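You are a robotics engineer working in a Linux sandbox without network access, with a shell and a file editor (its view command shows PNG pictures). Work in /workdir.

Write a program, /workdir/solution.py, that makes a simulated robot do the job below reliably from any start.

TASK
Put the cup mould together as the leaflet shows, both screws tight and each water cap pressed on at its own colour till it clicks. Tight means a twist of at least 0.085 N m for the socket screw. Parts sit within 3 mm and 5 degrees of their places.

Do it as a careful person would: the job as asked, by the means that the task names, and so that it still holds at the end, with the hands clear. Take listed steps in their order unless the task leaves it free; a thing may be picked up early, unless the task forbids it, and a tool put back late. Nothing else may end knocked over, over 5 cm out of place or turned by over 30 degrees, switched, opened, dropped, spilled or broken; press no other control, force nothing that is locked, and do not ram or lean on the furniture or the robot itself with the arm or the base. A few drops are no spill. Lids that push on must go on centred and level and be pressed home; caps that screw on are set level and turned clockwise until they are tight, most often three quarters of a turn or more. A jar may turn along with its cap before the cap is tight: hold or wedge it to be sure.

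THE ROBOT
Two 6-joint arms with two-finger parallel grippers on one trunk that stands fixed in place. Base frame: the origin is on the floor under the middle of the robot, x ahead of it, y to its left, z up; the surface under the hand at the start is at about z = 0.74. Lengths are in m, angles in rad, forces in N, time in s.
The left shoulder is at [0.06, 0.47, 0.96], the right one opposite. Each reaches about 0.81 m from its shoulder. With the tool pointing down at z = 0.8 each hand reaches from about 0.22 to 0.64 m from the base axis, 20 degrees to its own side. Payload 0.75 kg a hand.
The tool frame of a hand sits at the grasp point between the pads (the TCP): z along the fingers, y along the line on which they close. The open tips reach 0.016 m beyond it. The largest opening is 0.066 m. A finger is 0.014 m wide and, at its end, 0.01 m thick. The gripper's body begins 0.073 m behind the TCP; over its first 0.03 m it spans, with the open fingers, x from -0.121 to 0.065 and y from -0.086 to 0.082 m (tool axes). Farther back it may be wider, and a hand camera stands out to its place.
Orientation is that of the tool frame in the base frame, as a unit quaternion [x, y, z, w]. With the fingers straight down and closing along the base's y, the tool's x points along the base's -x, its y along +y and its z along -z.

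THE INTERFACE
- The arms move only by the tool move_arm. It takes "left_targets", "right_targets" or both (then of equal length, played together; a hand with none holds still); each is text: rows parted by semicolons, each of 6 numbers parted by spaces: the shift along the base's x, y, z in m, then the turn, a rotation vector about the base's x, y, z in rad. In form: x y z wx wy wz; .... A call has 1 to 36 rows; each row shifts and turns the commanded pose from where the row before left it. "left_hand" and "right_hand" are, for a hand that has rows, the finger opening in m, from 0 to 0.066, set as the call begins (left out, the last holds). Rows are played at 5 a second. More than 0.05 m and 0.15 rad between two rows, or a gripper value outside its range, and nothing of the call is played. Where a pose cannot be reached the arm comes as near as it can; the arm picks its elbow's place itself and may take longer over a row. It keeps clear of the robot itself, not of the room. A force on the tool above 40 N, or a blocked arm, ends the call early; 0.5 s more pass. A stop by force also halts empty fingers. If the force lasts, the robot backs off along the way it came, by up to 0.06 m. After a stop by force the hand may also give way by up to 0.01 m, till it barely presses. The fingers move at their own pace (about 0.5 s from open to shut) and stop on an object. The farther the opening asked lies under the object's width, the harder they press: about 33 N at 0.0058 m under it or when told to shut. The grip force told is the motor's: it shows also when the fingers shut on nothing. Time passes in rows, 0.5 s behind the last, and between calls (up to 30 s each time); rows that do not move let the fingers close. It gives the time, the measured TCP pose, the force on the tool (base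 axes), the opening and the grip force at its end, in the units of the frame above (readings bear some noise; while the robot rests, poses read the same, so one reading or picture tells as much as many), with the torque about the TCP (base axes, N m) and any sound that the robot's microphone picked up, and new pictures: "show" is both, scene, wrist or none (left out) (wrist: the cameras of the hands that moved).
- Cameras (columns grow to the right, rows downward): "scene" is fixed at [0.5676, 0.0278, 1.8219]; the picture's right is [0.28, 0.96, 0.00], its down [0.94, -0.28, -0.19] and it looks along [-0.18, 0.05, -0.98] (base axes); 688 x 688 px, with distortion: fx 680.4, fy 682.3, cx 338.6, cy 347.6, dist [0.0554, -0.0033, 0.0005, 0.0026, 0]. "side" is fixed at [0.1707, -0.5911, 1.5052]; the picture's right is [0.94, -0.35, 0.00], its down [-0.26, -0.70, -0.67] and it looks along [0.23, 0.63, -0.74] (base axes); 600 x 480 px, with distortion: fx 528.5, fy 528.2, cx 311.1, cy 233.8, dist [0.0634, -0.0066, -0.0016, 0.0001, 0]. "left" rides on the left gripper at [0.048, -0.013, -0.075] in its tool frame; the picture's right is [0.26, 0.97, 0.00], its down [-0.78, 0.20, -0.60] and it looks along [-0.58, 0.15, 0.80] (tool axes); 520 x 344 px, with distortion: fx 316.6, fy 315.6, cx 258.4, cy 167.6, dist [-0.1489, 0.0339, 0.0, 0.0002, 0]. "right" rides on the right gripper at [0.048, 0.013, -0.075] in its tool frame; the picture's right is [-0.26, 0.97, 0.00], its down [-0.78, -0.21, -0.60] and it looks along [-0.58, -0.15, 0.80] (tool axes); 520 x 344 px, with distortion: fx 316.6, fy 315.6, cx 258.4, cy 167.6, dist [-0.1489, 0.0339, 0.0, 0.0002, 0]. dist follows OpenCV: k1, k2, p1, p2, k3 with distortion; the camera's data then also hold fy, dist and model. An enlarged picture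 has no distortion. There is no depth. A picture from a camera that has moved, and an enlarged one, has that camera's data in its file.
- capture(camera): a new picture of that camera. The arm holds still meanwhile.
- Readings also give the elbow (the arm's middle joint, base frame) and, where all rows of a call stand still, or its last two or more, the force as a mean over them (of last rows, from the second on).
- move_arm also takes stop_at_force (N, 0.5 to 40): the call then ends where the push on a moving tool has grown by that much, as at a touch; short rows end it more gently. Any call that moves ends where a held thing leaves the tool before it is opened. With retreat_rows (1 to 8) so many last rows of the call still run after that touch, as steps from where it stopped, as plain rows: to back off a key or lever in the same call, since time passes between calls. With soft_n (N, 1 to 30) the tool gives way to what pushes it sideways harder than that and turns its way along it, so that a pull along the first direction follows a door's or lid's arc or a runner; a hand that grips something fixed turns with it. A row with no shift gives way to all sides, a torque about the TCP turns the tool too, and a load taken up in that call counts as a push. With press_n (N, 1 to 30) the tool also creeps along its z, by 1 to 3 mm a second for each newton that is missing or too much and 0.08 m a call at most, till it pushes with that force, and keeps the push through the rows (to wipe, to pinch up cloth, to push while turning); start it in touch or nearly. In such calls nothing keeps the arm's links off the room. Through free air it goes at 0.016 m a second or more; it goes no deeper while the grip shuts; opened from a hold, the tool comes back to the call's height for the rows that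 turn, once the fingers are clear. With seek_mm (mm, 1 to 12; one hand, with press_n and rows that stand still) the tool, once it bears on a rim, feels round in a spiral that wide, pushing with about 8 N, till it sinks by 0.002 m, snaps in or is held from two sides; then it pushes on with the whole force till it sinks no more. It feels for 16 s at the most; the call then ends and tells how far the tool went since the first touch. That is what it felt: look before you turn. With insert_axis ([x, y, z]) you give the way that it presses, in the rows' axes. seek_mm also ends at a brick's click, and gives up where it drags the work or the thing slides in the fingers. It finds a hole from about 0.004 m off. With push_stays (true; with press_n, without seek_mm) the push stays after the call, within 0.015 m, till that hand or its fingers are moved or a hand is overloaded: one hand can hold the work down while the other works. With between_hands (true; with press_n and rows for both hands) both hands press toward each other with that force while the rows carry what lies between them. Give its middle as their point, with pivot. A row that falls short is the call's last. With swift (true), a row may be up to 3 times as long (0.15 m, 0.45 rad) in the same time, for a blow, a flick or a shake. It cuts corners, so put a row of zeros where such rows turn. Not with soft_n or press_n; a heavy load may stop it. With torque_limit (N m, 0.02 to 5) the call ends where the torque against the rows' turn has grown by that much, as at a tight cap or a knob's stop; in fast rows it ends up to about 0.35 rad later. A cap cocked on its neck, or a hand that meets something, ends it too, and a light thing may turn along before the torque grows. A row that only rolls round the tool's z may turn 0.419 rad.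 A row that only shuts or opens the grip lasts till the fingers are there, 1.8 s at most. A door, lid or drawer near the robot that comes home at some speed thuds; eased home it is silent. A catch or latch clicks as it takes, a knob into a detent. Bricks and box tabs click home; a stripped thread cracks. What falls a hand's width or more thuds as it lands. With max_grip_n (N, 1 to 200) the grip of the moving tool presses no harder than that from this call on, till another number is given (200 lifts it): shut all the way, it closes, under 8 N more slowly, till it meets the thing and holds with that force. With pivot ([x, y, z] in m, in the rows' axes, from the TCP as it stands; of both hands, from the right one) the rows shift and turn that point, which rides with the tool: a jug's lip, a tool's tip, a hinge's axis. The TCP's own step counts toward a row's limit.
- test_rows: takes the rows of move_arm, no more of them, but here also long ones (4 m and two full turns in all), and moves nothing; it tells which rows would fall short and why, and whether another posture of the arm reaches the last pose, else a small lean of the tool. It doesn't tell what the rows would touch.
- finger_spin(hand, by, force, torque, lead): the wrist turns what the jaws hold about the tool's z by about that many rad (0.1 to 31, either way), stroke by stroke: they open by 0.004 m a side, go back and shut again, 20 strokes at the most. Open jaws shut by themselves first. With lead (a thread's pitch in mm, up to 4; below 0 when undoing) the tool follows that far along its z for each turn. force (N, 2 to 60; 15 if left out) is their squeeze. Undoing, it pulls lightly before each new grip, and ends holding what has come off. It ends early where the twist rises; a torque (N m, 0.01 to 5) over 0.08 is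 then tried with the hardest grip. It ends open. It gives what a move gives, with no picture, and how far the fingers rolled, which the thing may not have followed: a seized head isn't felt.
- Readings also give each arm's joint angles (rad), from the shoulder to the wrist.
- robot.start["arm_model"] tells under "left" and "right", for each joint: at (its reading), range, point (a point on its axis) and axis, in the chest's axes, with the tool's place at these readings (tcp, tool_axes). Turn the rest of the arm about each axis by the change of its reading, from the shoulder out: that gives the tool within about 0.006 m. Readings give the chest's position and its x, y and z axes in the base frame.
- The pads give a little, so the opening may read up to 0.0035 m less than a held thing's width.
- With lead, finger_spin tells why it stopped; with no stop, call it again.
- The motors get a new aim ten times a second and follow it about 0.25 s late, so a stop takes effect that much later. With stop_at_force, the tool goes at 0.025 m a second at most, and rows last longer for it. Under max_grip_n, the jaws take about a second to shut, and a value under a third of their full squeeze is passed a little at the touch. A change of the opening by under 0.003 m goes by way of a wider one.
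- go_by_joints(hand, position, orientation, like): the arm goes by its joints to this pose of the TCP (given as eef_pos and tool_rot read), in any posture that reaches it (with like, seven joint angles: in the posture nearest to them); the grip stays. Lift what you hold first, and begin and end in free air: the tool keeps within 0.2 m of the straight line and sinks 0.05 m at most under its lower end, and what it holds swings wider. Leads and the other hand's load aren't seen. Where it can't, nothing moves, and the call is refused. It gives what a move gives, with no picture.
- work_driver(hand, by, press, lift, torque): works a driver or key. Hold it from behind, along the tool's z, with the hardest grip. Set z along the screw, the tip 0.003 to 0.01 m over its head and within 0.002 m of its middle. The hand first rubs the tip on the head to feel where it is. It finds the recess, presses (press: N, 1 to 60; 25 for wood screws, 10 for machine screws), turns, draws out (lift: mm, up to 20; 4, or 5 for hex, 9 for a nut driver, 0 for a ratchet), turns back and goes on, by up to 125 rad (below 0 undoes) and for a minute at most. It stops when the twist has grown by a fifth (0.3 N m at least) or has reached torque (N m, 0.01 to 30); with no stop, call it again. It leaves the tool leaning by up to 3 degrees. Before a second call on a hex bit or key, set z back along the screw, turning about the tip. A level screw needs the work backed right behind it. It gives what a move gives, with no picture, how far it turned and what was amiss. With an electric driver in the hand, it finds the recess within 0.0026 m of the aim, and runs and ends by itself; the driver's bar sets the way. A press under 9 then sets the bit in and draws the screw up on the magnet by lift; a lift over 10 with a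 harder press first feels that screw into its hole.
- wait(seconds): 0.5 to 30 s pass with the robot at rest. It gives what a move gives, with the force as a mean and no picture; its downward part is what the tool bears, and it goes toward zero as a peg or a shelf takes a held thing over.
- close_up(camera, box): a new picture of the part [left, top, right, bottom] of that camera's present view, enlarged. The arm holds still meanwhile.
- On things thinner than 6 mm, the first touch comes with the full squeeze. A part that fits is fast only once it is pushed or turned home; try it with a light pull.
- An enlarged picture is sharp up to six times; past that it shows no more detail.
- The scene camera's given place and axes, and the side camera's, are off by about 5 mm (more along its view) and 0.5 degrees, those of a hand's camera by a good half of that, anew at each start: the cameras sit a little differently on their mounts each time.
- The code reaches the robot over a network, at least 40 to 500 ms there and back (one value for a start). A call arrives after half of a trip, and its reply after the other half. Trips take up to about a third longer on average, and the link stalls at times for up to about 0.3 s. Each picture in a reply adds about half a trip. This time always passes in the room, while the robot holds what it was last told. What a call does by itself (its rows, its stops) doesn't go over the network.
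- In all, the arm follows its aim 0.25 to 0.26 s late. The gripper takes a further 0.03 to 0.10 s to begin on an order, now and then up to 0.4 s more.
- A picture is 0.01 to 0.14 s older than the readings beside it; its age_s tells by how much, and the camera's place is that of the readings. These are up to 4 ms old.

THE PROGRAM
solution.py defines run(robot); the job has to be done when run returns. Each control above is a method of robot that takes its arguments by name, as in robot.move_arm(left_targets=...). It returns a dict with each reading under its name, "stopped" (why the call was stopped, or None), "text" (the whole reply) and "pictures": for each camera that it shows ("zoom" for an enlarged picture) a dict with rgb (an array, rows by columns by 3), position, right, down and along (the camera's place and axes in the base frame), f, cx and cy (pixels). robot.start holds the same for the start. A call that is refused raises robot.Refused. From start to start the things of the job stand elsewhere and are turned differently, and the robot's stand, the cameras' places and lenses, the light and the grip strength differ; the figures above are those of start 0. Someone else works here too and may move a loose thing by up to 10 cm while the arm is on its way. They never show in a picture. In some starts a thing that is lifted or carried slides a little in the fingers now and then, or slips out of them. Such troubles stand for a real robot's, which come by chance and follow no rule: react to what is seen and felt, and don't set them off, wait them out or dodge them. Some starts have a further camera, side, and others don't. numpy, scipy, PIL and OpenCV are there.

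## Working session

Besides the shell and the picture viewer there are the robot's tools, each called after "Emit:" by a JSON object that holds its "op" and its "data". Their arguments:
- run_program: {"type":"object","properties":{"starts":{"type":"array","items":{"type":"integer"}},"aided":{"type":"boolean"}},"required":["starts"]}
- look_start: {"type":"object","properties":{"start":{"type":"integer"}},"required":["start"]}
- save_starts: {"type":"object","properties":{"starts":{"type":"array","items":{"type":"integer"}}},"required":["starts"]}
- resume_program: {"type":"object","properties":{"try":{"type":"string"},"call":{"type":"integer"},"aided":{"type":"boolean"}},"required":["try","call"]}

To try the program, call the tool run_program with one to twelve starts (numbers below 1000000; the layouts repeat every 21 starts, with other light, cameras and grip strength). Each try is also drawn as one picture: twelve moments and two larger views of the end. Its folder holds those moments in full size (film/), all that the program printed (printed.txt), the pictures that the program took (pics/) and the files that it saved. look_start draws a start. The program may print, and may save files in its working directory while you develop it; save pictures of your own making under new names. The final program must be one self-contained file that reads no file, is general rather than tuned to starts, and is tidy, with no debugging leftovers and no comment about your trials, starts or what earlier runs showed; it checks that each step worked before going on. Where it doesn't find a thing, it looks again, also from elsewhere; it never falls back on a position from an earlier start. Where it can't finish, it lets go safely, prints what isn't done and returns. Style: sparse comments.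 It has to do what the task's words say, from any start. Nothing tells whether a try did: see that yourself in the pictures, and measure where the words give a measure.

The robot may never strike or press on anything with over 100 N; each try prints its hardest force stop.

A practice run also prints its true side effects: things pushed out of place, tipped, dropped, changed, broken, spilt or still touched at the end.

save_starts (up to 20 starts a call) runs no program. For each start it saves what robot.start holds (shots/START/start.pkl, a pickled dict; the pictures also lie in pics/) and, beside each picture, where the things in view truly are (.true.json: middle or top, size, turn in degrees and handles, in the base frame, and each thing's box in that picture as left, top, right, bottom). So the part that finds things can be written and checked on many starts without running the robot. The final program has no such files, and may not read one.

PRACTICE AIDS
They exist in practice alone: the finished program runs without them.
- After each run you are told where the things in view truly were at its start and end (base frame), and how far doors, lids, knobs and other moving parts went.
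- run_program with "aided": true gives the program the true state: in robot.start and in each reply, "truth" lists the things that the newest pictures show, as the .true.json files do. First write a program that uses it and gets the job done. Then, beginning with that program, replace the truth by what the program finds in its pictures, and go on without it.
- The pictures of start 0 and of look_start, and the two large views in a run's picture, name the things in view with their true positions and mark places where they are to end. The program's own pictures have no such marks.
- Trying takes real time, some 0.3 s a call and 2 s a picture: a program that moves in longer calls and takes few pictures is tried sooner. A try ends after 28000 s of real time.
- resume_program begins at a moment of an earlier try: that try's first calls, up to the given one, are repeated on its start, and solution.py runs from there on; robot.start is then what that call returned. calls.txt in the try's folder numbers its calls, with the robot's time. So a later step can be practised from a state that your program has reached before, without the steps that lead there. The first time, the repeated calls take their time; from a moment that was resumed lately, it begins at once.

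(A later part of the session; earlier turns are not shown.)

```bash
cd /workdir; cat src/plan.py src/job.py dev/log.py dev/main.py dev/build.py
```

```text
# For each kind: how high over its foot the fingertips end, and how wide it is there (mm).
HOLD = {"core": (22.5, 30), "ring": (2.5, 38), "pillar": (40, 12), "stripper": (2.5, 52), "cavity": (12, 52),
        "insert": (29.8, 18), "runner": (3, 52), "screw": (17, 10), "bush": (15.5, 24), "collar": (2.8, 48),
        "red cap": (6, 22), "blue cap": (6, 22)}
PINCH = np.array([0.0041, 0, 0.0125])
TIP = np.array([(-0.0009, 0, 0.0153), (0.0091, 0, 0.0153)])
LEANS = np.radians([0, 8, 15, 22, 29, 36, 43])
LOOK_BACK = 0.055


def box_points(lo, hi, step):
    axes = [np.linspace(a, b, 2 + int((b - a) / step)) for a, b in zip(lo, hi)]
    P = np.stack(np.meshgrid(*axes), -1).reshape(-1, 3)
    return P[((P == lo) | (P == hi)).any(1)] * MM


HAND_BODY = np.vstack([box_points(lo, hi, 11) for lo, hi in (
    ((-28, -82, -104), (29, 82, -72)), ((29, -27, -99), (67, 27, -72)), ((-123, -29, -137), (-28, 29, -94)))])


def hand_points(opening):
    """Points on the hand's skin, in the tool frame."""
    sections = np.array([(15.3, -1.5, 9.7, 0, 3), (-38, -19, 20, 4.5, 25), (-50, -28, 29, 6, 25), (-72, -24, 24, 6, 26)])
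    P = []
    for z in np.r_[15.3:-20:-4, -20:-73:-8]:
        x0, x1, y0, y1 = (np.interp(-z, -sections[:, 0], c) for c in sections.T[1:])
        P += [(x, s * (opening / MM / 2 + y), z) for x in np.linspace(x0, x1, 5) for y in (y0, y1) for s in (1, -1)]
    return np.vstack([np.array(P) * MM, HAND_BODY])


def tool_on(kind, lean):
    """The tool's pose in the frame of the part that it holds."""
    R = tool_rot(0, lean)
    return pose(R, [*(-R @ PINCH)[:2], HOLD[kind][0] * MM - (TIP @ R[2]).min()])


def yaw_of(T):
    return np.arctan2(T[1, 0], T[0, 0])


def upright(yaw, foot):
    return pose(rz(yaw), foot)


def rise_to_clear(kind, foot, bodies):
    """How far a part must be lifted to pass over what stands near it."""
    reach = np.linalg.norm(SHAPES[kind][0].hi[:2]) + 0.03
    P = np.vstack([apply(T, s.skin) for solids, T in bodies for s in solids if solids is not SHAPES["leaflet"]])
    tops = P[np.hypot(*(P - foot)[:, :2].T) < reach, 2]
    return max(tops.max(initial=0) + 0.01 - foot[2], 0.025)


Stance = namedtuple("Stance", "cost yaw opening")
Plan = namedtuple("Plan", "cost arm lean take put")


def strain(arm, T):
    q = arm.joints(T)
    return (max(0, stretch(arm.side, T) - 0.56) / 0.025) ** 2 + (max(0, 0.55 - q[4]) / 0.2) ** 2


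def crowding(P, bodies):
    """A cost for how near the points come to the bodies and the table; infinite where they touch."""
    gaps = np.array([P[..., 2].min() - TABLE] + [gap(P, [body]).min() for body in bodies])
    return np.inf if gaps.min() < 0.0008 else (np.maximum(0.01 / (gaps + 0.0015) - 0.6, 0) ** 2).sum() / 2


def stance(arm, kind, T, lean, bodies, skews=(0,)):
    """The best way for the hand to come at a part that is, or is to be, at T. A plate may be taken askew."""
    foot = T[:3, 3]
    bodies = [(solids, U) for solids, U in bodies if solids is SHAPES["leaflet"] or np.linalg.norm(U[:3, 3] - foot) < 0.36]
    rise = rise_to_clear(kind, foot, bodies) if bodies else 0.025
    if kind in PLATES:
        yaws = [(yaw_of(T) + turn + skew, abs(skew)) for turn in (0, np.pi) for skew in skews]
    else:
        bearing = np.arctan2(*(foot - SHOULDER[arm.side])[1::-1])
        yaws = [(bearing + turn, 0) for turn in np.radians(np.arange(-105, 106, 15))]
    options = []
    for yaw, skew in yaws:
        tool = upright(yaw, foot) @ tool_on(kind, lean)
        poses = [tool, raised(tool, rise), backed(tool, LOOK_BACK)]
        if all(map(arm.reaches, poses)) and arm.reaches(arm.over(tool)):
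            cost = max(strain(arm, U) for U in poses) + arm.polar(tool)[3] ** 2 / 2 + 30 * skew
            if not skew or gap(apply(upright(yaw, foot), SHAPES[kind][0].skin), bodies).min() > 0.004:
                options.append((cost, yaw, skew, poses))
    best = Stance(np.inf, 0, OPEN)
    for cost, yaw, skew, (tool, high, back) in sorted(options, key=first):
        if cost > best.cost - 0.5:
            break
        near = [tool, raised(tool, 0.012), raised(tool, rise / 2), high, backed(tool, 0.012), backed(tool, 0.03), back]
        near += [U for end in (high, back) for U in straight(end, arm.over(end), 0.04)[:-1]]
        for spare in (0.014, 0.008) if not skew else (OPEN,):
            opening = min(HOLD[kind][1] * MM + spare, OPEN)
            P = hand_points(opening)
            total = cost + crowding(np.array([apply(U, P) for U in near]), bodies) + (spare < 0.01)
            if total < best.cost:
                best = Stance(total, yaw, opening)
    return best


def plans(world, arm, thing, goal, start=None):
    """Ways for one arm to carry the thing to the goal, the best first."""
    bodies, found = world.bodies(thing), []
    start = thing.T if start is None else start
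    for lean in LEANS:
        put = stance(arm, thing.kind, goal, lean, bodies)
        if put.cost < np.inf:
            take = stance(arm, thing.kind, start, lean, bodies, np.radians([0, 8, -8, 16, -16]))
            found.append(Plan(take.cost + 1.5 * put.cost + 5 * lean ** 2, arm, lean, take, put))
    return sorted((p for p in found if p.cost < np.inf), key=first)


# In the leaflet's order: the part, its places (mm, the mould's axes), the height of its foot there,
# and the heights at which it meets a rim on the way down.
STEPS = [("core", [(30, 0), (-30, 0)], 12, [32]),
         ("ring", [(30, 0), (-30, 0)], 32, [42]),
         ("pillar", [(72, 0), (-72, 0)], 12, [32]),
         ("stripper", [(0, 0)], 32, [82, 42]),
         ("cavity", [(0, 0)], 42, [82]),
         ("insert", [(30, 0), (-30, 0)], 42, [70]),
         ("runner", [(0, 0)], 70, [82]),
         ("screw", [(57, 17), (-57, -17)], 70, [84]),
         ("bush", [(0, 0)], 70.5, [84]),
         ("collar", [(0, 0)], 84, [96]),
         ("red cap", [(112, -36)], 12, [28]),
         ("blue cap", [(-112, -36)], 12, [28])]
COARSE = np.array([0.002, 0.002, 0.001, 0.03, 0.03, 0.03])
FINE = np.array([0.0005, 0.0005, 0.0015, 0.012, 0.012, 0.05])


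class Job:
    def __init__(self, robot):
        self.robot = robot
        self.world = World(robot)
        self.arms = [Arm(robot, side) for side in ("left", "right")]
        self.out = list(self.arms)

    def route(self, arm, T):
        """A way up, across at travelling height and down to T that is within reach and clear of things."""
        here = arm.tool()
        a, b = arm.polar(arm.over(here)), arm.polar(arm.over(T))
        P = HAND_BODY if arm.load is None else np.vstack([HAND_BODY, apply(arm.grip, arm.load.solids[0].skin)])
        P = np.vstack([P, TIP])
        choices = [[]] + [[np.r_[c[0], r, c[2:]] for c in (a, b)] for r in (0.5, 0.43, 0.36)]
        choices += [[np.r_[c[0], 0.4, c[2:4], 0] for c in (a, b)]]
        for via in choices:
            across = arm.sweep(a, *via, b)
            swept = np.array([apply(U, P) for U in across])
            if all(map(arm.reaches, across)) and gap(swept, self.world.bodies(arm.load)).min() > 0.012:
                return arm.sweep(arm.polar(here), a) + across + arm.sweep(b, arm.polar(T))[:-1] + [T]
        raise Trouble(f"no way for the {arm.side} arm")

    def travel(self, arm, T, opening=None):
        for other in self.out[:]:
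            if other is not arm:
                self.park(other)
        self.out = [arm]
        arm.go(self.route(arm, T), opening)

    def park(self, arm):
        s = np.sign(SHOULDER[arm.side][1])
        arm.go(self.route(arm, pose(tool_rot(0.9 * s), (0.22, 0.68 * s, 0.98))))
        self.out.remove(arm)

    def lookout(self, arm, point, turn, lean):
        """A pose at travelling height from which the hand's camera looks at the point, or as near as it gets."""
        bearing = np.arctan2(*(point - SHOULDER[arm.side])[1::-1])
        R = tool_rot(bearing + turn, lean)
        eye, along = R @ arm.mount[:3, 3], R @ rot((0, 0.1, 0)) @ arm.mount[:3, 2]
        return arm.over(pose(R, point - eye - along * (point[2] - TRAVEL - eye[2]) / along[2]))

    def calibrate(self, arm):
        world, views = self.world, []
        centre = world.one("base").middle
        own = min((t.middle for t in world.things if t.loose), key=lambda p: abs(p[1] - 0.8 * SHOULDER[arm.side][1]))
        for point, turn, lean in ((own, 0, 0), (centre, 0, 0.05), (centre, 0.7, 0.15), (centre, -0.7, 0.15), (centre, 0, 0.4)):
            T = self.lookout(arm, point, turn, lean)
            if arm.reaches(T):
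                self.travel(arm, T, OPEN)
                views.append(arm.view())
        arm.calibrate_mount(views)
        bodies = world.bodies(world.one("leaflet"))
        shares = [arm.locate(view, bodies, doubt=0.0003) for view in views[1:] + views[:1]]
        if sum(share > 0.55 for share in shares) < 2:
            raise Trouble(f"the {arm.side} hand's camera does not find the mould")

    def look_at(self, arm, thing):
        """Sets a standing part's place right from the hand's picture."""
        world, view = self.world, arm.view()
        others = world.bodies(thing, world.one("leaflet"))
        arm.locate(view, [*others, thing.body], doubt=0.001)
        others.append(arm.own_fingers())
        T = slide(view, thing.solids, thing.T, others, 9)
        score = match(view, thing.solids, T, others)[0]
        log("   seen", thing.kind, round(score, 2), ((T - thing.T)[:3, 3] * 1e3).round(1))  #D
        if score < 0.45:
            raise Trouble(f"the {thing.kind} is not where it was")
        thing.T = T

    def take(self, thing, plan):
        arm, kind, hold = plan.arm, thing.kind, tool_on(thing.kind, plan.lean)
        self.travel(arm, backed(upright(plan.take.yaw, thing.T[:3, 3]) @ hold, LOOK_BACK), plan.take.opening)
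        planned = yaw_of(thing.T)
        self.look_at(arm, thing)
        turned = wrap(yaw_of(thing.T) - planned) if kind in PLATES else 0
        part = upright(plan.take.yaw + turned, thing.T[:3, 3])
        tool = part @ hold
        arm.line(backed(tool, 0.02))
        arm.line(backed(tool, 0.003), 0.006)
        n = arm.settle(tool, apply(tool, PINCH), COARSE)
        log("   at grasp", n, (small_motion(arm.tool() @ inv(tool), apply(tool, PINCH)) * 1e3).round(1))  #D
        arm.set_fingers(0)
        log("   gripped", arm.width, arm.read("gripper_force"), (small_motion(arm.tool() @ inv(tool), apply(tool, PINCH)) * 1e3).round(1))  #D
        if not -0.0045 < arm.width - HOLD[kind][1] * MM < 0.002:
            raise Trouble(f"the fingers missed the {kind}")
        grip = inv(arm.tool()) @ part
        grip = pose(inv(hold)[:3, :3], grip[:3, 3] * (1, 0, 1))
        arm.load, arm.grip, arm.first_grip = thing, grip, grip
        rise = rise_to_clear(kind, part[:3, 3], self.world.bodies(thing))
        arm.line(raised(arm.tool(), rise), 0.01)
        log("   lifted", arm.width, arm.read("contact_force"))  #D
        self.check_grip(arm, arm.view())

    def check_grip(self, arm, view):
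        """Measures how the part sits in the fingers."""
        thing, tool = arm.load, arm.tool()
        R = tool[:3, :3]
        up = (tool @ arm.first_grip)[:3, 2]
        ahead, across = np.cross(R[:, 1], up), R[:, 1]
        shifts = [0.0012 * ahead, 0.0004 * across, 0.0005 * up]
        turns = [0.012 * ahead, 0.04 * across, (0.02 if thing.kind in PLATES else 1e-6) * up]
        spread = np.array([np.r_[s, 0, 0, 0] for s in shifts] + [np.r_[0, 0, 0, t] for t in turns]).T
        D, share, C = align(view, [(thing.solids, tool @ arm.first_grip)], [arm.own_fingers()], apply(tool, PINCH), spread,
                            (10, 8, 6, 4, 3, 2, 2), spacing=2.0)
        arm.grip = inv(tool) @ D @ tool @ arm.first_grip
        x = small_motion(D, (tool @ arm.first_grip)[:3, 3]); A = np.array([ahead, across, up])  #D
        log("   in hand", round(share, 2), (A @ x[:3] * 1e3).round(2), np.degrees(A @ x[3:]).round(2))  #D
        thing.T = tool @ arm.grip
        return share

    def mould(self):
        return [t.body for t in self.world.things if t.placed or t.kind in ("base", "rack")]

    def sight(self, arm):
        view = arm.view()
        self.check_grip(arm, view)
        loose = [t.body for t in self.world.things if t.loose and not t.placed]
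        return arm.locate(view, self.mould(), loose)

    def held(self, arm):
        return arm.tool() @ arm.grip

    def off(self, arm, goal):
        x = small_motion(inv(goal) @ self.held(arm), np.zeros(3))
        return np.r_[x[:3] * 1e3, np.degrees(x[3:])].round(2)

    def put(self, plan, goal, rims):
        arm, thing = plan.arm, plan.arm.load
        goal = upright(plan.put.yaw, goal[:3, 3])
        slack = FINE * (1, 1, 1, 1, 1, 0.12) * 1.5 if thing.kind in PLATES else FINE

        def at(height):
            return raised(goal, height) @ inv(arm.grip)

        rise = rise_to_clear(thing.kind, goal[:3, 3], self.world.bodies(thing))
        self.travel(arm, at(rise))
        self.sight(arm)
        for rim in rims:
            arm.line(at(rim + 0.004), 0.008)
            for _ in range(4):
                self.sight(arm)
                log("   hover", self.off(arm, goal))  #D
                if arm.settle(at(rim + 0.003), goal[:3, 3] + rim * UP, slack, 2) == 0:
                    break
            log("   ready", self.off(arm, goal))  #D
            for attempt in range(4):
                arm.line(at(rim - 0.005), 0.002, free=False)
                log("   pushed", self.off(arm, goal), arm.read("contact_force"), arm.reading["text"][-60:] if "lick" in arm.reading["text"] else "")  #D
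                if self.held(arm)[2, 3] < goal[2, 3] + rim - 0.003:
                    break
                self.sight(arm)
                log("   stuck at", self.off(arm, goal))  #D
                arm.line(at(rim + 0.002), 0.003)
                arm.settle(at(rim + 0.002), goal[:3, 3] + rim * UP, slack, 3)
                log("   ready", self.off(arm, goal))  #D
            else:
                raise Trouble(f"the {thing.kind} does not go in")
            end = -0.003 if rim == rims[-1] else rims[-1] + 0.006
            for _ in range(8):
                height = self.held(arm)[2, 3] - goal[2, 3]
                arm.line(at(max(height - 0.012, end)), 0.003, free=False)
                log("   down", self.off(arm, goal), arm.read("contact_force"), arm.reading["text"][-60:] if "lick" in arm.reading["text"] else "")  #D
                if self.held(arm)[2, 3] - goal[2, 3] < end + 0.0038:
                    break
        arm.set_fingers(plan.put.opening)
        thing.T, thing.placed, arm.load = goal, True, None
        arm.line(backed(arm.tool(), 0.04), 0.01)
        view = arm.view()
        arm.locate(view, [b for b in self.mould() if b[1] is not thing.T], [thing.body])
        others = [*self.world.bodies(thing), arm.own_fingers()]
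        D, share, C = align(view, [thing.body], others, goal[:3, 3], [0.0005, 0.0005, 0.004, 0.01, 0.01, 0.005], (12, 8, 6, 4, 3, 2, 2))
        log("   placed", round(share, 2), (small_motion(D, goal[:3, 3]) * 1e3).round(1))  #D

    def step(self, kind, places, foot, rims):
        world = self.world
        base = world.one("base").T
        goals = [base @ pose(p=np.r_[place, foot] * MM) for place in places]
        while True:
            goals = [G for G in goals if not any(t.placed and t.kind == kind and np.linalg.norm((t.T - G)[:2, 3]) < 0.01 for t in world.things)]
            if not goals:
                return
            checkpoint(self)  #D
            options = [(plan, thing, G) for thing in world.things if thing.kind == kind and not thing.placed
                       for G in goals for arm in self.arms for plan in plans(world, arm, thing, G)[:1]]
            if not options:
                raise Trouble(f"no way to reach the {kind}")
            plan, thing, goal = min(options, key=lambda o: o[0].cost)
            log(kind, plan.arm.side, np.degrees(plan.lean).round(), plan.take, plan.put, thing.T[:3, 3], goal[:3, 3])  #D
            self.take(thing, plan)
            self.put(plan, goal, [(rim - foot) * MM for rim in rims])

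    def prepare(self):
        for arm in self.arms:
            self.park(arm)
        self.world.find_parts(*self.world.find_fixtures("scene"))
        log("missing", self.world.missing())  #D
        for arm in self.arms:
            self.calibrate(arm)


import pickle, time, base64, zlib, traceback
np.set_printoptions(precision=4, suppress=True, linewidth=200)
LOG = []
CALLS = [0, 0.0, time.time()]
def log(*a):
    print(f"[{CALLS[0]} {CALLS[1]:.0f}s {time.time() - CALLS[2]:.0f}r]", *a, flush=True)
class Counted:
    def __init__(s, robot):
        s.robot, s.start, s.Refused = robot, robot.start, robot.Refused
    def __getattr__(s, name):
        def f(**k):
            CALLS[0] += 1
            r = getattr(s.robot, name)(**k)
            CALLS[1] = r.get("t", CALLS[1])
            return r
        return f
def checkpoint(job):
    def arm(a):
        d = {k: v for k, v in a.__dict__.items() if k not in ("robot", "load")}
        d["reading"] = {k: v for k, v in a.reading.items() if k not in ("pictures", "arm_model")}
        d["load"] = None if a.load is None else job.world.things.index(a.load)
        return d
    state = dict(calls=CALLS[0], arms=[arm(a) for a in job.arms], out=[a.side for a in job.out],
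                 things=[{k: v for k, v in t.__dict__.items() if k != "solids"} for t in job.world.things],
                 world={k: v for k, v in job.world.__dict__.items() if k not in ("robot", "things")})
    pickle.dump(state, open(f"state{CALLS[0]}.pkl", "wb"))
    log("checkpoint")
def restore(robot, blob):
    state = pickle.loads(zlib.decompress(base64.b64decode(blob)))
    job = Job.__new__(Job); job.robot = robot; job.world = World(robot); job.world.__dict__.update(state["world"]); job.arms = []
    for d in state["things"]:
        t = Thing(d["kind"], d["T"]); t.__dict__.update(d); job.world.things.append(t)
    for d in state["arms"]:
        a = Arm.__new__(Arm); a.__dict__.update(d); a.robot = robot; job.arms.append(a)
        a.load = None if d["load"] is None else job.world.things[d["load"]]
    job.out = [a for a in job.arms if a.side in state["out"]]
    CALLS[0] = state["calls"]
    return job


def run(robot):
    robot = Counted(robot)
    try:
        if STATE:
            job = restore(robot, STATE)
        else:
            job = Job(robot)
            job.prepare()
        for step in STEPS[:7]:
            job.step(*step)
    except Exception:
        traceback.print_exc(file=__import__("sys").stdout)
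    pickle.dump(LOG, open("log.pkl", "wb"))
import sys,base64,zlib
# usage: build.py [main file] [state.pkl]
main=sys.argv[1] if len(sys.argv)>1 else 'dev/main.py'
files=['dev/head.py']+[f'src/{n}.py' for n in('kin','shapes','parts','vision','find','world')]+['dev/log.py']+[f'src/{n}.py' for n in('arm','plan','job')]+[main]
s=''.join(open(f).read() for f in files)
s+='\nSTATE = '+(repr(base64.b64encode(zlib.compress(open(sys.argv[2],'rb').read())).decode()) if len(sys.argv)>2 else 'None')+'\n'
open('solution.py','w').write(s); compile(s,'solution.py','exec')
```

```bash
cd /workdir; cat src/vision.py src/find.py src/world.py
```

```text
class View:
    """A picture with its lens; T is the camera's pose in the base frame."""

    def __init__(self, picture):
        self.rgb = picture["rgb"]
        self.h, self.w = self.rgb.shape[:2]
        self.light = cv2.GaussianBlur(self.rgb.astype(np.float32) ** 2 / 256, (0, 0), 0.6)
        self.img = np.sqrt(np.sqrt(self.light) + 0.5) * 64
        self.f = np.array([picture["f"], picture.get("fy", picture["f"])])
        self.c = np.array([picture["cx"], picture["cy"]])
        self.dist = picture.get("dist", np.zeros(5))
        axes = np.c_[picture["right"], picture["down"], picture["along"]]
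        self.T = pose(Rotation.from_matrix(axes).as_matrix(), picture["position"])
        self.cache = {}
        self.white = np.ones(3)

    def pixels(self, X):
        """Pixels of points given in the camera's own frame."""
        xy = X[..., :2] / np.maximum(X[..., 2:], 1e-4)
        x, y = xy[..., :1], xy[..., 1:]
        r2 = np.minimum(x * x + y * y, 2.0)
        k1, k2, p1, p2 = self.dist[:4]
        shear = np.concatenate([2 * p1 * x * y + p2 * (r2 + 2 * x * x), p1 * (r2 + 2 * y * y) + 2 * p2 * x * y], -1)
        return (xy * (1 + k1 * r2 + k2 * r2 * r2) + shear) * self.f + self.c

    def project(self, X):
        return self.pixels(apply(inv(self.T), X))

    def within(self, uv, margin=3):
        return ((uv > margin) & (uv < (self.w - 1 - margin, self.h - 1 - margin))).all(-1)

    def sample(self, uv, img=None):
        uv = uv.astype(np.float32)
        return cv2.remap(self.img if img is None else img, uv[..., 0], uv[..., 1], cv2.INTER_LINEAR,
                         borderMode=cv2.BORDER_REPLICATE)

    def ridges(self, slack):
        """Per edge direction, how clear an edge lies within about slack pixels."""
        if slack not in self.cache:
            self.cache[slack] = ridge_maps(self.img, slack)
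        return self.cache[slack]


def ridge_maps(img, slack):
    gx, gy = cv2.Sobel(img, -1, 1, 0) / 8, cv2.Sobel(img, -1, 0, 1) / 8
    xx, xy, yy = (gx * gx).sum(2), (gx * gy).sum(2), (gy * gy).sum(2)
    disc = cv2.getStructuringElement(cv2.MORPH_ELLIPSE, (2 * (slack // 2) + 1,) * 2)
    maps = []
    for a in np.arange(8) * np.pi / 8:
        c, s = np.float32(np.cos(a)), np.float32(np.sin(a))
        across = np.maximum(xx * c * c + 2 * xy * c * s + yy * s * s, 0)
        g = np.maximum(np.sqrt(across) - 2 * np.sqrt(np.maximum(xx + yy - across, 0)) - 0.7, 0)
        maps.append(cv2.GaussianBlur(cv2.dilate(g / (g + 4), disc), (0, 0), 0.3 + 0.4 * slack))
    return np.array(maps)


def direction_bins(n):
    return np.round(np.arctan2(n[..., 1], n[..., 0]) * 8 / np.pi).astype(int) % 8


def hidden(X, eye, bodies):
    """Which of the points X the bodies, (solids, pose) pairs, hide from the eye."""
    out = np.zeros(len(X), bool)
    D = eye - X
    for solids, T in bodies:
        back = inv(T)
        for s in solids:
            C = apply(T, (s.lo + s.hi) / 2) - X
            t = np.clip((C * D).sum(1) / (D * D).sum(1), 0, 1)
            near = ~out & (((C - t[:, None] * D) ** 2).sum(1) < ((s.hi - s.lo) ** 2).sum() / 4)
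            if near.any():
                out[near] = s.hides(apply(back, X[near]), apply(back, eye))
    return out


def outline(view, solids, T, others=(), spacing=4.0, margin=3):
    """Points and directions, in the body's own frame, of the edges that the camera sees."""
    eye = view.T[:3, 3]
    own = apply(inv(T), eye)
    E = np.vstack([c for s in solids
                   for c in s.curves(own, spacing * np.linalg.norm(own - (s.lo + s.hi) / 2) / view.f[0])])
    X = apply(T, E[:, :3])
    seen = view.within(view.project(X), margin) & (apply(inv(view.T), X)[:, 2] > 0.01)
    seen[seen] = ~hidden(X[seen], eye, [(solids, T), *others])
    return E[seen]


def pixels_and_normals(view, E, T):
    C = inv(view.T) @ T
    uv = view.pixels(apply(C, E[:, :3]))
    d = view.pixels(apply(C, E[:, :3] + 1e-4 * E[:, 3:])) - uv
    d /= np.linalg.norm(d, axis=1)[:, None] + 1e-12
    return uv, np.c_[-d[:, 1], d[:, 0]]


def nearest_edges(view, uv, n, reach):
    """Signed distance to the likeliest edge from each point, and how clear that edge is (0 to 1)."""
    s = np.arange(-2 * reach - 2, 2 * reach + 3) / 2
    line = uv[:, None] + s[None, :, None] * n[:, None]
    t = 1.5 * np.c_[n[:, 1], -n[:, 0]][:, None]
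    left, middle, right = (view.sample(line + k * t, view.light) for k in (-1, 0, 1))
    mean = (left + middle + right) / 3
    across = np.linalg.norm(mean[:, 2:] - mean[:, :-2], axis=2)
    g = np.maximum(across - np.linalg.norm(right - left, axis=2)[:, 1:-1] / 3, 0)
    s, peak = s[2:-2], g[:, 1:-1]
    contrast = peak * 16 / (mean[:, 2:-2].mean(2) + 1) ** 0.75
    clear = contrast / (contrast + 8)
    merit = np.where((peak >= g[:, :-2]) & (peak > g[:, 2:]) & (contrast > 2), clear, 0)
    merit = merit * np.exp(-(s / (0.8 * reach)) ** 2)
    i, k = np.arange(len(uv)), merit.argmax(1)
    a, b, c = g[i, k], g[i, k + 1], g[i, k + 2]
    fine = np.clip(0.5 * (a - c) / np.minimum(a - 2 * b + c, -1e-6), -0.5, 0.5)
    return s[k] + fine / 2, np.where(merit[i, k] > 0, clear[i, k], 0)


def shift_scores(view, E, T, shifts, slack):
    """How well the outline lies on edges for each of the shifts (base axes)."""
    bins = direction_bins(pixels_and_normals(view, E, T)[1])
    X, maps = apply(inv(view.T) @ T, E[:, :3]), view.ridges(slack)
    scores = []
    for part in np.array_split(shifts @ view.T[:3, :3], 1 + len(shifts) * len(E) // 300000):
        uv = view.pixels((X + part[:, None]).astype(np.float32))
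        u, v = np.clip(uv + 0.5, 0, (view.w - 1, view.h - 1)).astype(int).transpose(2, 0, 1)
        scores.append((maps[bins, v, u] * view.within(uv, 0)).mean(1))
    return np.concatenate(scores)


def grid(*axes):
    """All combinations of offsets; each axis is (direction, half range, step)."""
    values = [np.arange(-int(half / step), int(half / step) + 1) * step for _, half, step in axes]
    return np.stack(np.meshgrid(*values), -1).reshape(-1, len(axes)) @ np.array([a[0] for a in axes])


def motion(x, pivot):
    R = rot(x[3:])
    return pose(R, pivot + x[:3] - R @ pivot)


def scene_outline(view, bodies, fixed, spacing):
    """The seen edges of all bodies, in the base frame."""
    out = [np.zeros((0, 6))]
    for i, (solids, T) in enumerate(bodies):
        E = outline(view, solids, T, [*bodies[:i], *bodies[i + 1:], *fixed], spacing)
        out.append(np.c_[apply(T, E[:, :3]), E[:, 3:] @ T[:3, :3].T])
    return np.vstack(out)


def align(view, bodies, fixed, pivot, spread, reaches=(6, 4, 3, 2, 2), start=np.zeros(6), spacing=3.0):
    """Moves the bodies as one till their edges lie on the picture's.

    spread is the prior: six deviations (shift, turn about the pivot), or a matrix whose columns are
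    the likely errors. Gives the motion, the share of edges found, and the motion's covariance."""
    B = np.diag(spread) if np.ndim(spread) == 1 else spread
    u = np.linalg.lstsq(B, start, rcond=None)[0]
    share, H, E = 0.0, np.eye(B.shape[1]), None
    for k, reach in enumerate(reaches):
        D = motion(B @ u, pivot)
        if E is None or k == len(reaches) - 2:
            E = scene_outline(view, [(s, D @ T) for s, T in bodies], fixed, spacing)
            E = np.c_[apply(inv(D), E[:, :3]), E[:, 3:] @ D[:3, :3]]
        if len(E) < 8:
            break
        uv, n = pixels_and_normals(view, E, D)
        d, w = nearest_edges(view, uv, n, reach)
        X, eps = apply(D, E[:, :3]), 1e-5
        slope = np.stack([((view.project(X + e * eps) - uv) * n).sum(1) / eps for e in np.eye(3)], 1)
        J = np.c_[slope, np.cross(X - apply(D, pivot), slope)] @ B
        step = np.zeros_like(u)
        for _ in range(5):
            weight = w / (1 + ((d - J @ step) / (0.1 + reach / 4)) ** 2)
            H = (J.T * weight) @ J + np.eye(len(u))
            step = np.linalg.solve(H, J.T @ (weight * d) - u)
        u = u + step
        share = np.mean((w > 0.25) & (np.abs(d - J @ step) < 0.9))
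    return motion(B @ u, pivot), share, B @ np.linalg.inv(H) @ B.T




AREA = np.array([(0.16, -0.66), (0.84, 0.68)])
X, Y = np.eye(3)[:2]


def plan_view(view, height, step):
    """Where a grid of points at this height over the table lies in the picture, and the grid's x and y."""
    x, y = (np.arange(a, b, step) for a, b in AREA.T)
    return view.project(np.stack([*np.meshgrid(x, y), np.full((len(y), len(x)), TABLE + height)], -1)), x, y


def best_places(maps, x, y, points, channels, count):
    """Slides and turns a flat pattern over the maps; channels(yaw) tells which map each of its points reads."""
    step = x[1] - x[0]
    pad = int(np.abs(points[:, :2]).max() * 1.5 / step)
    maps = np.pad(maps, ((0, 0), (pad, pad), (pad, pad)))
    best, yaw = np.zeros((2, len(y), len(x)), np.float32)
    for a in np.radians(np.arange(-90, 90, 3)):
        score = np.zeros_like(best)
        for (i, j, _), k in zip(np.round(points @ rz(a).T / step).astype(int) + pad, channels(a)):
            score += maps[k, j:j + len(y), i:i + len(x)]
        yaw[score > best] = a
        best = np.maximum(best, score)
    out = []
    for _ in range(count):
        j, i = np.unravel_index(best.argmax(), best.shape)
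        out.append(pose(rz(yaw[j, i]), (x[i], y[j], TABLE)))
        cv2.circle(best, (int(i), int(j)), int(0.025 / step), 0, -1)
    return out


def flat_search(view, solid, count):
    """Likely poses, but for half a turn, of a flat-topped body on the table."""
    uv, x, y = plan_view(view, solid.hi[2], 0.002)
    E = np.vstack(solid.curves(UP, 0.006))
    E = E[E[:, 2] > solid.hi[2] - 1e-6]
    maps = ridge_maps(view.sample(uv), 2) * view.within(uv)
    return best_places(maps, x, y, E[:, :3], lambda a: direction_bins(E[:, 3:] @ rz(a + np.pi / 2).T), count)


def table_colour(view):
    uv = plan_view(view, 0, 0.01)[0][:, 12:50]
    seen = view.within(uv)
    return np.median(view.sample(uv, view.rgb)[seen] if seen.any() else view.rgb.reshape(-1, 3), 0) + 1.0


def tint(view, uv):
    """How much warmer (red over blue) and redder (red over green) than the table the picture is there."""
    r, g, b = np.moveaxis((view.sample(uv, view.rgb) + 1.0) / view.white, -1, 0)
    return (r - b) / (r + b), (r - g) / (r + g)


def find_key(view):
    handle = SHAPES["key"][0]
    uv, x, y = plan_view(view, handle.hi[2] - 0.004, 0.002)
    warm, red = tint(view, uv)
    orange = (warm > 0.3) & (warm > 1.3 * red) & (red > 0.1) & view.within(uv)
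    inside = grid((X, 0.037, 0.004), (Y, 0.005, 0.005))
    around = np.vstack([grid((X, 0.037, 0.004)) + s * 0.018 * Y for s in (1, -1)])
    maps = np.array([orange, -0.5 * orange], np.float32)
    return best_places(maps, x, y, np.vstack([inside, around]), lambda a: [0] * len(inside) + [1] * len(around), 1)[0]


def find_leaflet(view, base):
    """The sheet stands behind the mould, and is brighter than what lies around it."""
    sheet = SHAPES["leaflet"][0]
    E = np.vstack(sheet.curves(UP, 0.02))
    inward = np.cross(np.cross(*sheet.lines[:2, 1] - sheet.lines[:2, 0]), E[:, 3:])
    inward /= np.linalg.norm(inward, axis=1)[:, None]
    grey = np.log(view.rgb.mean(2, dtype=np.float32) + 10)
    shifts = grid((base[:3, 0], 0.16, 0.004), (base[:3, 1], 0.12, 0.004))
    best = (-np.inf, None)
    for a in np.radians(np.arange(-30, 31, 2)):
        T = base @ pose(rz(a), 0.27 * Y)
        inner, outer = (view.project((apply(T, E[:, :3] + k * inward) + shifts[:, None]).astype(np.float32))
                        for k in (0.003, -0.015))
        score = (np.minimum(view.sample(inner, grey) - view.sample(outer, grey), 0.4) * view.within(outer)).sum(1)
        best = max(best, (score.max(), pose(p=shifts[score.argmax()]) @ T), key=lambda b: b[0])
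    return best[1]


def clearest(views, point):
    """The view in which the point lies farthest from the border."""
    def room(view):
        uv = view.project(point)
        return min(*uv, *((view.w, view.h) - uv))
    return max(views, key=room)


def pixel_size(view, point):
    return np.linalg.norm(view.T[:3, 3] - point) / view.f[0]


def match(view, solids, T, others):
    """How well a body's edges show (0 to 1), how much of it is in sight, and its tint."""
    spacing = min(4.0, 0.003 / pixel_size(view, T[:3, 3]))
    E = outline(view, solids, T, others, spacing)
    if len(E) < 8:
        return 0.0, 0.0, (0.0, 0.0)
    sight = len(E) / len(outline(view, solids, T, (), spacing, -1e4))
    colour = [float(c.mean()) for c in tint(view, pixels_and_normals(view, E, T)[0][None])]
    return float(shift_scores(view, E, T, np.zeros((1, 3)), 2)[0]), sight, colour


def cell_search(view, solids, T, half):
    """The best place for the body within half of T on its plane, and its score."""
    size = pixel_size(view, T[:3, 3])
    E = outline(view, solids, T, (), max(4.0, np.linalg.norm(solids[0].hi - solids[0].lo) / size / 12), -1e4)
    shifts = grid((X, half + size, 3 * size), (Y, half + size, 3 * size))
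    scores = shift_scores(view, E, T, shifts, 4)
    return scores.max(), pose(p=shifts[scores.argmax()]) @ T


def slide(view, solids, T, others, reach=5):
    """The pose on its plane in which the body fits the picture best."""
    turn = 1e-6 if isinstance(solids[0], Turned) and T[2, 2] > 0.9 else 0.05
    spread = [0.004, 0.004, 1e-6, 1e-6, 1e-6, turn]
    return align(view, [(solids, T)], others, T[:3, 3], spread, (reach, 4, 3, 2, 2))[0] @ T


PLATES = ("stripper", "cavity", "runner")
COUNT = {"stripper": 1, "cavity": 1, "runner": 1, "pillar": 2, "collar": 1, "ring": 2, "insert": 2, "core": 2,
         "red cap": 1, "blue cap": 1, "bush": 1, "screw": 2}
HALF_TURN = pose(rz(np.pi))
RACK_BEHIND = pose(p=(0, 0.137, 0))


class Thing:
    def __init__(self, kind, T):
        self.kind, self.T, self.solids = kind, T, SHAPES[kind]
        self.loose = kind in COUNT
        self.placed = False

    @property
    def body(self):
        return self.solids, self.T

    @property
    def middle(self):
        return apply(self.T, (self.solids[0].lo + self.solids[0].hi) / 2)


def gap(P, bodies):
    """How far each of the points lies from the nearest body, up to 0.05."""
    out = np.full(P.shape[:-1], 0.05)
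    for solids, T in bodies:
        local = apply(inv(T), P)
        for s in solids:
            near = ((local > s.lo - 0.05) & (local < s.hi + 0.05)).all(-1)
            if near.any():
                out[near] = np.minimum(out[near], s.gap(local[near]))
    return out


def pose_of(view, bodies):
    """The share of the bodies' edges that shows, and the first body's pose, when they are fitted as one."""
    T = bodies[0][1]
    D, share, _ = align(view, bodies, [], T[:3, 3], [0.01] * 5 + [0.03], (10, 8, 6, 4, 3, 2, 2))
    return share, D @ T


def colour_fits(kind, warm, red):
    if kind == "red cap":
        return red > 0.2 and red > 0.72 * warm
    if kind == "blue cap":
        return warm < -0.12
    if kind == "stripper":
        return warm < -0.04
    if kind in ("core", "collar"):
        return warm > 0.1 and red < 0.72 * warm
    return -0.08 < warm < (0.45 if kind == "ring" else 0.2)


class World:
    """What stands where. Its frame is the base frame, but for the scene camera's error along the table."""

    def __init__(self, robot):
        self.robot = robot
        self.things = []
        self.corrections = {}

    def bodies(self, *but):
        return [t.body for t in self.things if t not in but]

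    def one(self, kind):
        return next(t for t in self.things if t.kind == kind)

    def missing(self):
        return [k for k, n in COUNT.items() if sum(t.kind == k for t in self.things) < n]

    def picture(self, camera, box=None, white=None):
        if box is None:
            view = View(self.robot.capture(camera=camera)["pictures"][camera])
        else:
            view = View(self.robot.close_up(camera=camera, box=[int(b) for b in box])["pictures"]["zoom"])
        view.T = self.corrections.get(camera, np.eye(4)) @ view.T
        view.white = table_colour(view) if white is None else white
        return view

    def enlarge(self, camera, whole, uv, size):
        size = min(int(size), whole.w)
        extent = np.array([size, size * whole.h // whole.w])
        corner = np.clip(uv - extent / 2, 0, (whole.w, whole.h) - extent).astype(int)
        return self.picture(camera, [*corner, *(corner + extent)], whole.white)

    def mould_view(self, camera, whole, base):
        points = np.vstack([apply(base @ pose(p=(0, y, z)), SHAPES["base"][1].skin) for y, z in ((0, 0.06), (0.09, 0))])
        uv = whole.project(points)
        size = (np.ptp(uv, axis=0) * (1, whole.w / whole.h)).max()
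        return self.enlarge(camera, whole, (uv.min(0) + uv.max(0)) / 2, size + 16)

    def tiles(self, camera, whole):
        """Enlarged pictures that cover the table."""
        uv = plan_view(whole, 0.02, 0.02)[0][2:-2, 3:-3].reshape(-1, 2)
        uv = uv[whole.within(uv)]
        size = int(whole.w * 0.00062 / pixel_size(whole, self.one("base").middle))
        extent = np.array([size, size * whole.h // whole.w])
        counts = np.maximum(np.ceil((np.ptp(uv, axis=0) - 30) / (extent - 30)), 1).astype(int)
        us, vs = (np.linspace(a, b, n) for a, b, n in zip(uv.min(0) + extent / 2, uv.max(0) - extent / 2, counts))
        return [self.enlarge(camera, whole, np.array([u, v]), size) for u in us for v in vs
                if (np.abs(uv - (u, v)) < extent / 2 - 15).all(1).sum() > 6]

    def find_fixtures(self, camera):
        whole = self.picture(camera)
        for guess in flat_search(whole, SHAPES["base"][0], 3):
            view = self.mould_view(camera, whole, guess)
            share, seen = max((pose_of(view, [(SHAPES["base"], guess @ turn)]) for turn in (np.eye(4), HALF_TURN)),
                              key=first)
            if share > 0.55:
                break
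        else:
            raise Trouble("the mould's base is not in sight")
        both = pose_of(view, [(SHAPES["base"], seen), (SHAPES["rack"], seen @ RACK_BEHIND)])
        if both[0] > 0.85 * share:
            seen = both[1]
        eye = view.T[:3, 3]
        place = eye + (seen[:3, 3] - eye) * (TABLE - eye[2]) / (seen[2, 3] - eye[2])
        base = pose(rz(np.arctan2(seen[1, 0], seen[0, 0])), place)
        self.corrections[camera] = base @ inv(seen)
        for v in (whole, view):
            v.T = self.corrections[camera] @ v.T
        warm = tint(view, view.project(apply(base, [[(s * (NIPPLE[0] + 10) * MM, NIPPLE[1] * MM, 0.012) for s in (1, -1)]])))[0]
        self.red_side = 1 if warm[0, 0] > warm[0, 1] else -1
        self.things = [Thing("base", base), Thing("leaflet", find_leaflet(whole, base))]
        tiles = self.tiles(camera, whole)
        for kind, guesses in (("rack", [base @ RACK_BEHIND, *flat_search(whole, SHAPES["rack"][0], 2)]),
                              ("key", [find_key(whole)])):
            fits = [self.try_fit(tiles, kind, T @ turn) for T in guesses for turn in (np.eye(4), HALF_TURN)]
            self.things.append(Thing(kind, max(fits, key=first)[1]))
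        return whole, tiles

    def try_fit(self, views, kind, T, others=()):
        """A score for such a thing near T, and the pose in which it fits best."""
        thing, others = Thing(kind, T), [*self.bodies(), *others]
        view = clearest(views, thing.middle)
        thing.T = slide(view, thing.solids, T, others)
        return self.score(view, thing, others), thing.T

    def score(self, view, thing, others):
        score, sight, colour = match(view, thing.solids, thing.T, others)
        if thing.loose and not colour_fits(thing.kind, *colour):
            return 0.0
        return score * min(1.0, 0.5 + sight)

    def has_room(self, kind, T):
        if kind == "pillar" and np.linalg.norm(self.rack_holes() - T[:3, 3], axis=1).min() < 0.003:
            return all(np.linalg.norm(t.T[:3, 3] - T[:3, 3]) > 0.01 for t in self.things if t.kind == kind)
        return gap(apply(T, SHAPES[kind][0].skin), self.bodies()).min() > -0.0025

    def rack_holes(self):
        rack = self.one("rack")
        return apply(rack.T, [(x, y, 0.004) for x, y, d in rack.solids[0].holes if d > 0.012])

    def accept(self, views, guesses, least, others=()):
        """Takes in the best of the guesses, (kind, pose) pairs, for the things that are missing."""
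        fits = [(*self.try_fit(views, kind, T, others), kind) for kind, T in guesses]
        for score, T, kind in sorted(fits, key=lambda f: -f[0]):
            if score > least and kind in self.missing() and self.has_room(kind, T):
                thing = Thing(kind, T)
                if self.score(clearest(views, thing.middle), thing, [*self.bodies(), *others]) > least:
                    self.things.append(thing)

    def strange_spots(self, views, others):
        """Places on the table near which a picture shows edges that no known thing explains."""
        spots = np.array([(x, y, TABLE) for x in np.arange(*AREA[:, 0], 0.04) for y in np.arange(*AREA[:, 1], 0.04)])
        strange = {}
        for view in views:
            known = np.zeros((view.h, view.w), np.uint8)
            for solids, T in [*self.bodies(), *others]:
                for s in solids:
                    P = apply(inv(view.T) @ T, s.skin)
                    uv = view.pixels(P[(P[:, 2] > 0.01) & (np.hypot(P[:, 0], P[:, 1]) < 1.4 * P[:, 2])])
                    if len(uv) > 2:
                        cv2.fillConvexPoly(known, cv2.convexHull(uv.astype(np.int32)), 1)
            edges = (view.ridges(2).max(0) > 0.45) & (cv2.dilate(known, np.ones((9, 9))) == 0)
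            strange[view] = cv2.distanceTransform((~edges).astype(np.uint8), cv2.DIST_L2, 3)
        for spot in spots:
            view = clearest(views, spot + 0.01 * UP)
            uv, reach = view.project(spot + 0.01 * UP), 0.036 / pixel_size(view, spot)
            if view.within(uv, -reach / 2) and view.sample(uv[None, None], strange[view])[0, 0] < reach:
                yield spot

    def guesses(self, views, kind, poses, count):
        found = [cell_search(clearest(views, T[:3, 3] + 0.015 * UP), SHAPES[kind], T, 0.02) for T in poses]
        out = []
        for score, T in sorted(found, key=lambda f: -f[0]):
            if score > 0.4 and len(out) < count and self.has_room(kind, T):
                if all(np.abs(T - U).max() > 0.004 for _, U in out):
                    out.append((kind, T))
        return out

    def find_parts(self, whole, views, others=(), least=0.55):
        """Looks for the parts that are missing, standing on the table, in the rack or on the mould's base."""
        plates = [k for k in self.missing() if k in PLATES]
        self.accept(views, [(k, T) for k in plates for T in flat_search(whole, SHAPES[k][0], 4)], least, others)
        if "pillar" in self.missing():
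            self.accept(views, [("pillar", pose(p=p)) for p in self.rack_holes()], least, others)
        ledge = apply(self.one("base").T, grid((X, 0.12, 0.04), (Y, 0.04, 0.04)) + 0.012 * UP)
        for on_table in (True, False):
            kinds = [k for k in self.missing() if k not in PLATES]
            spots = list(self.strange_spots(views, others)) if on_table and kinds else ledge
            for group in ([k for k in kinds if k != "screw"], [k for k in kinds if k == "screw"]):
                poses = [pose(p=p) for p in spots]
                self.accept(views, [g for k in group for g in self.guesses(views, k, poses, 6)], least, others)
```

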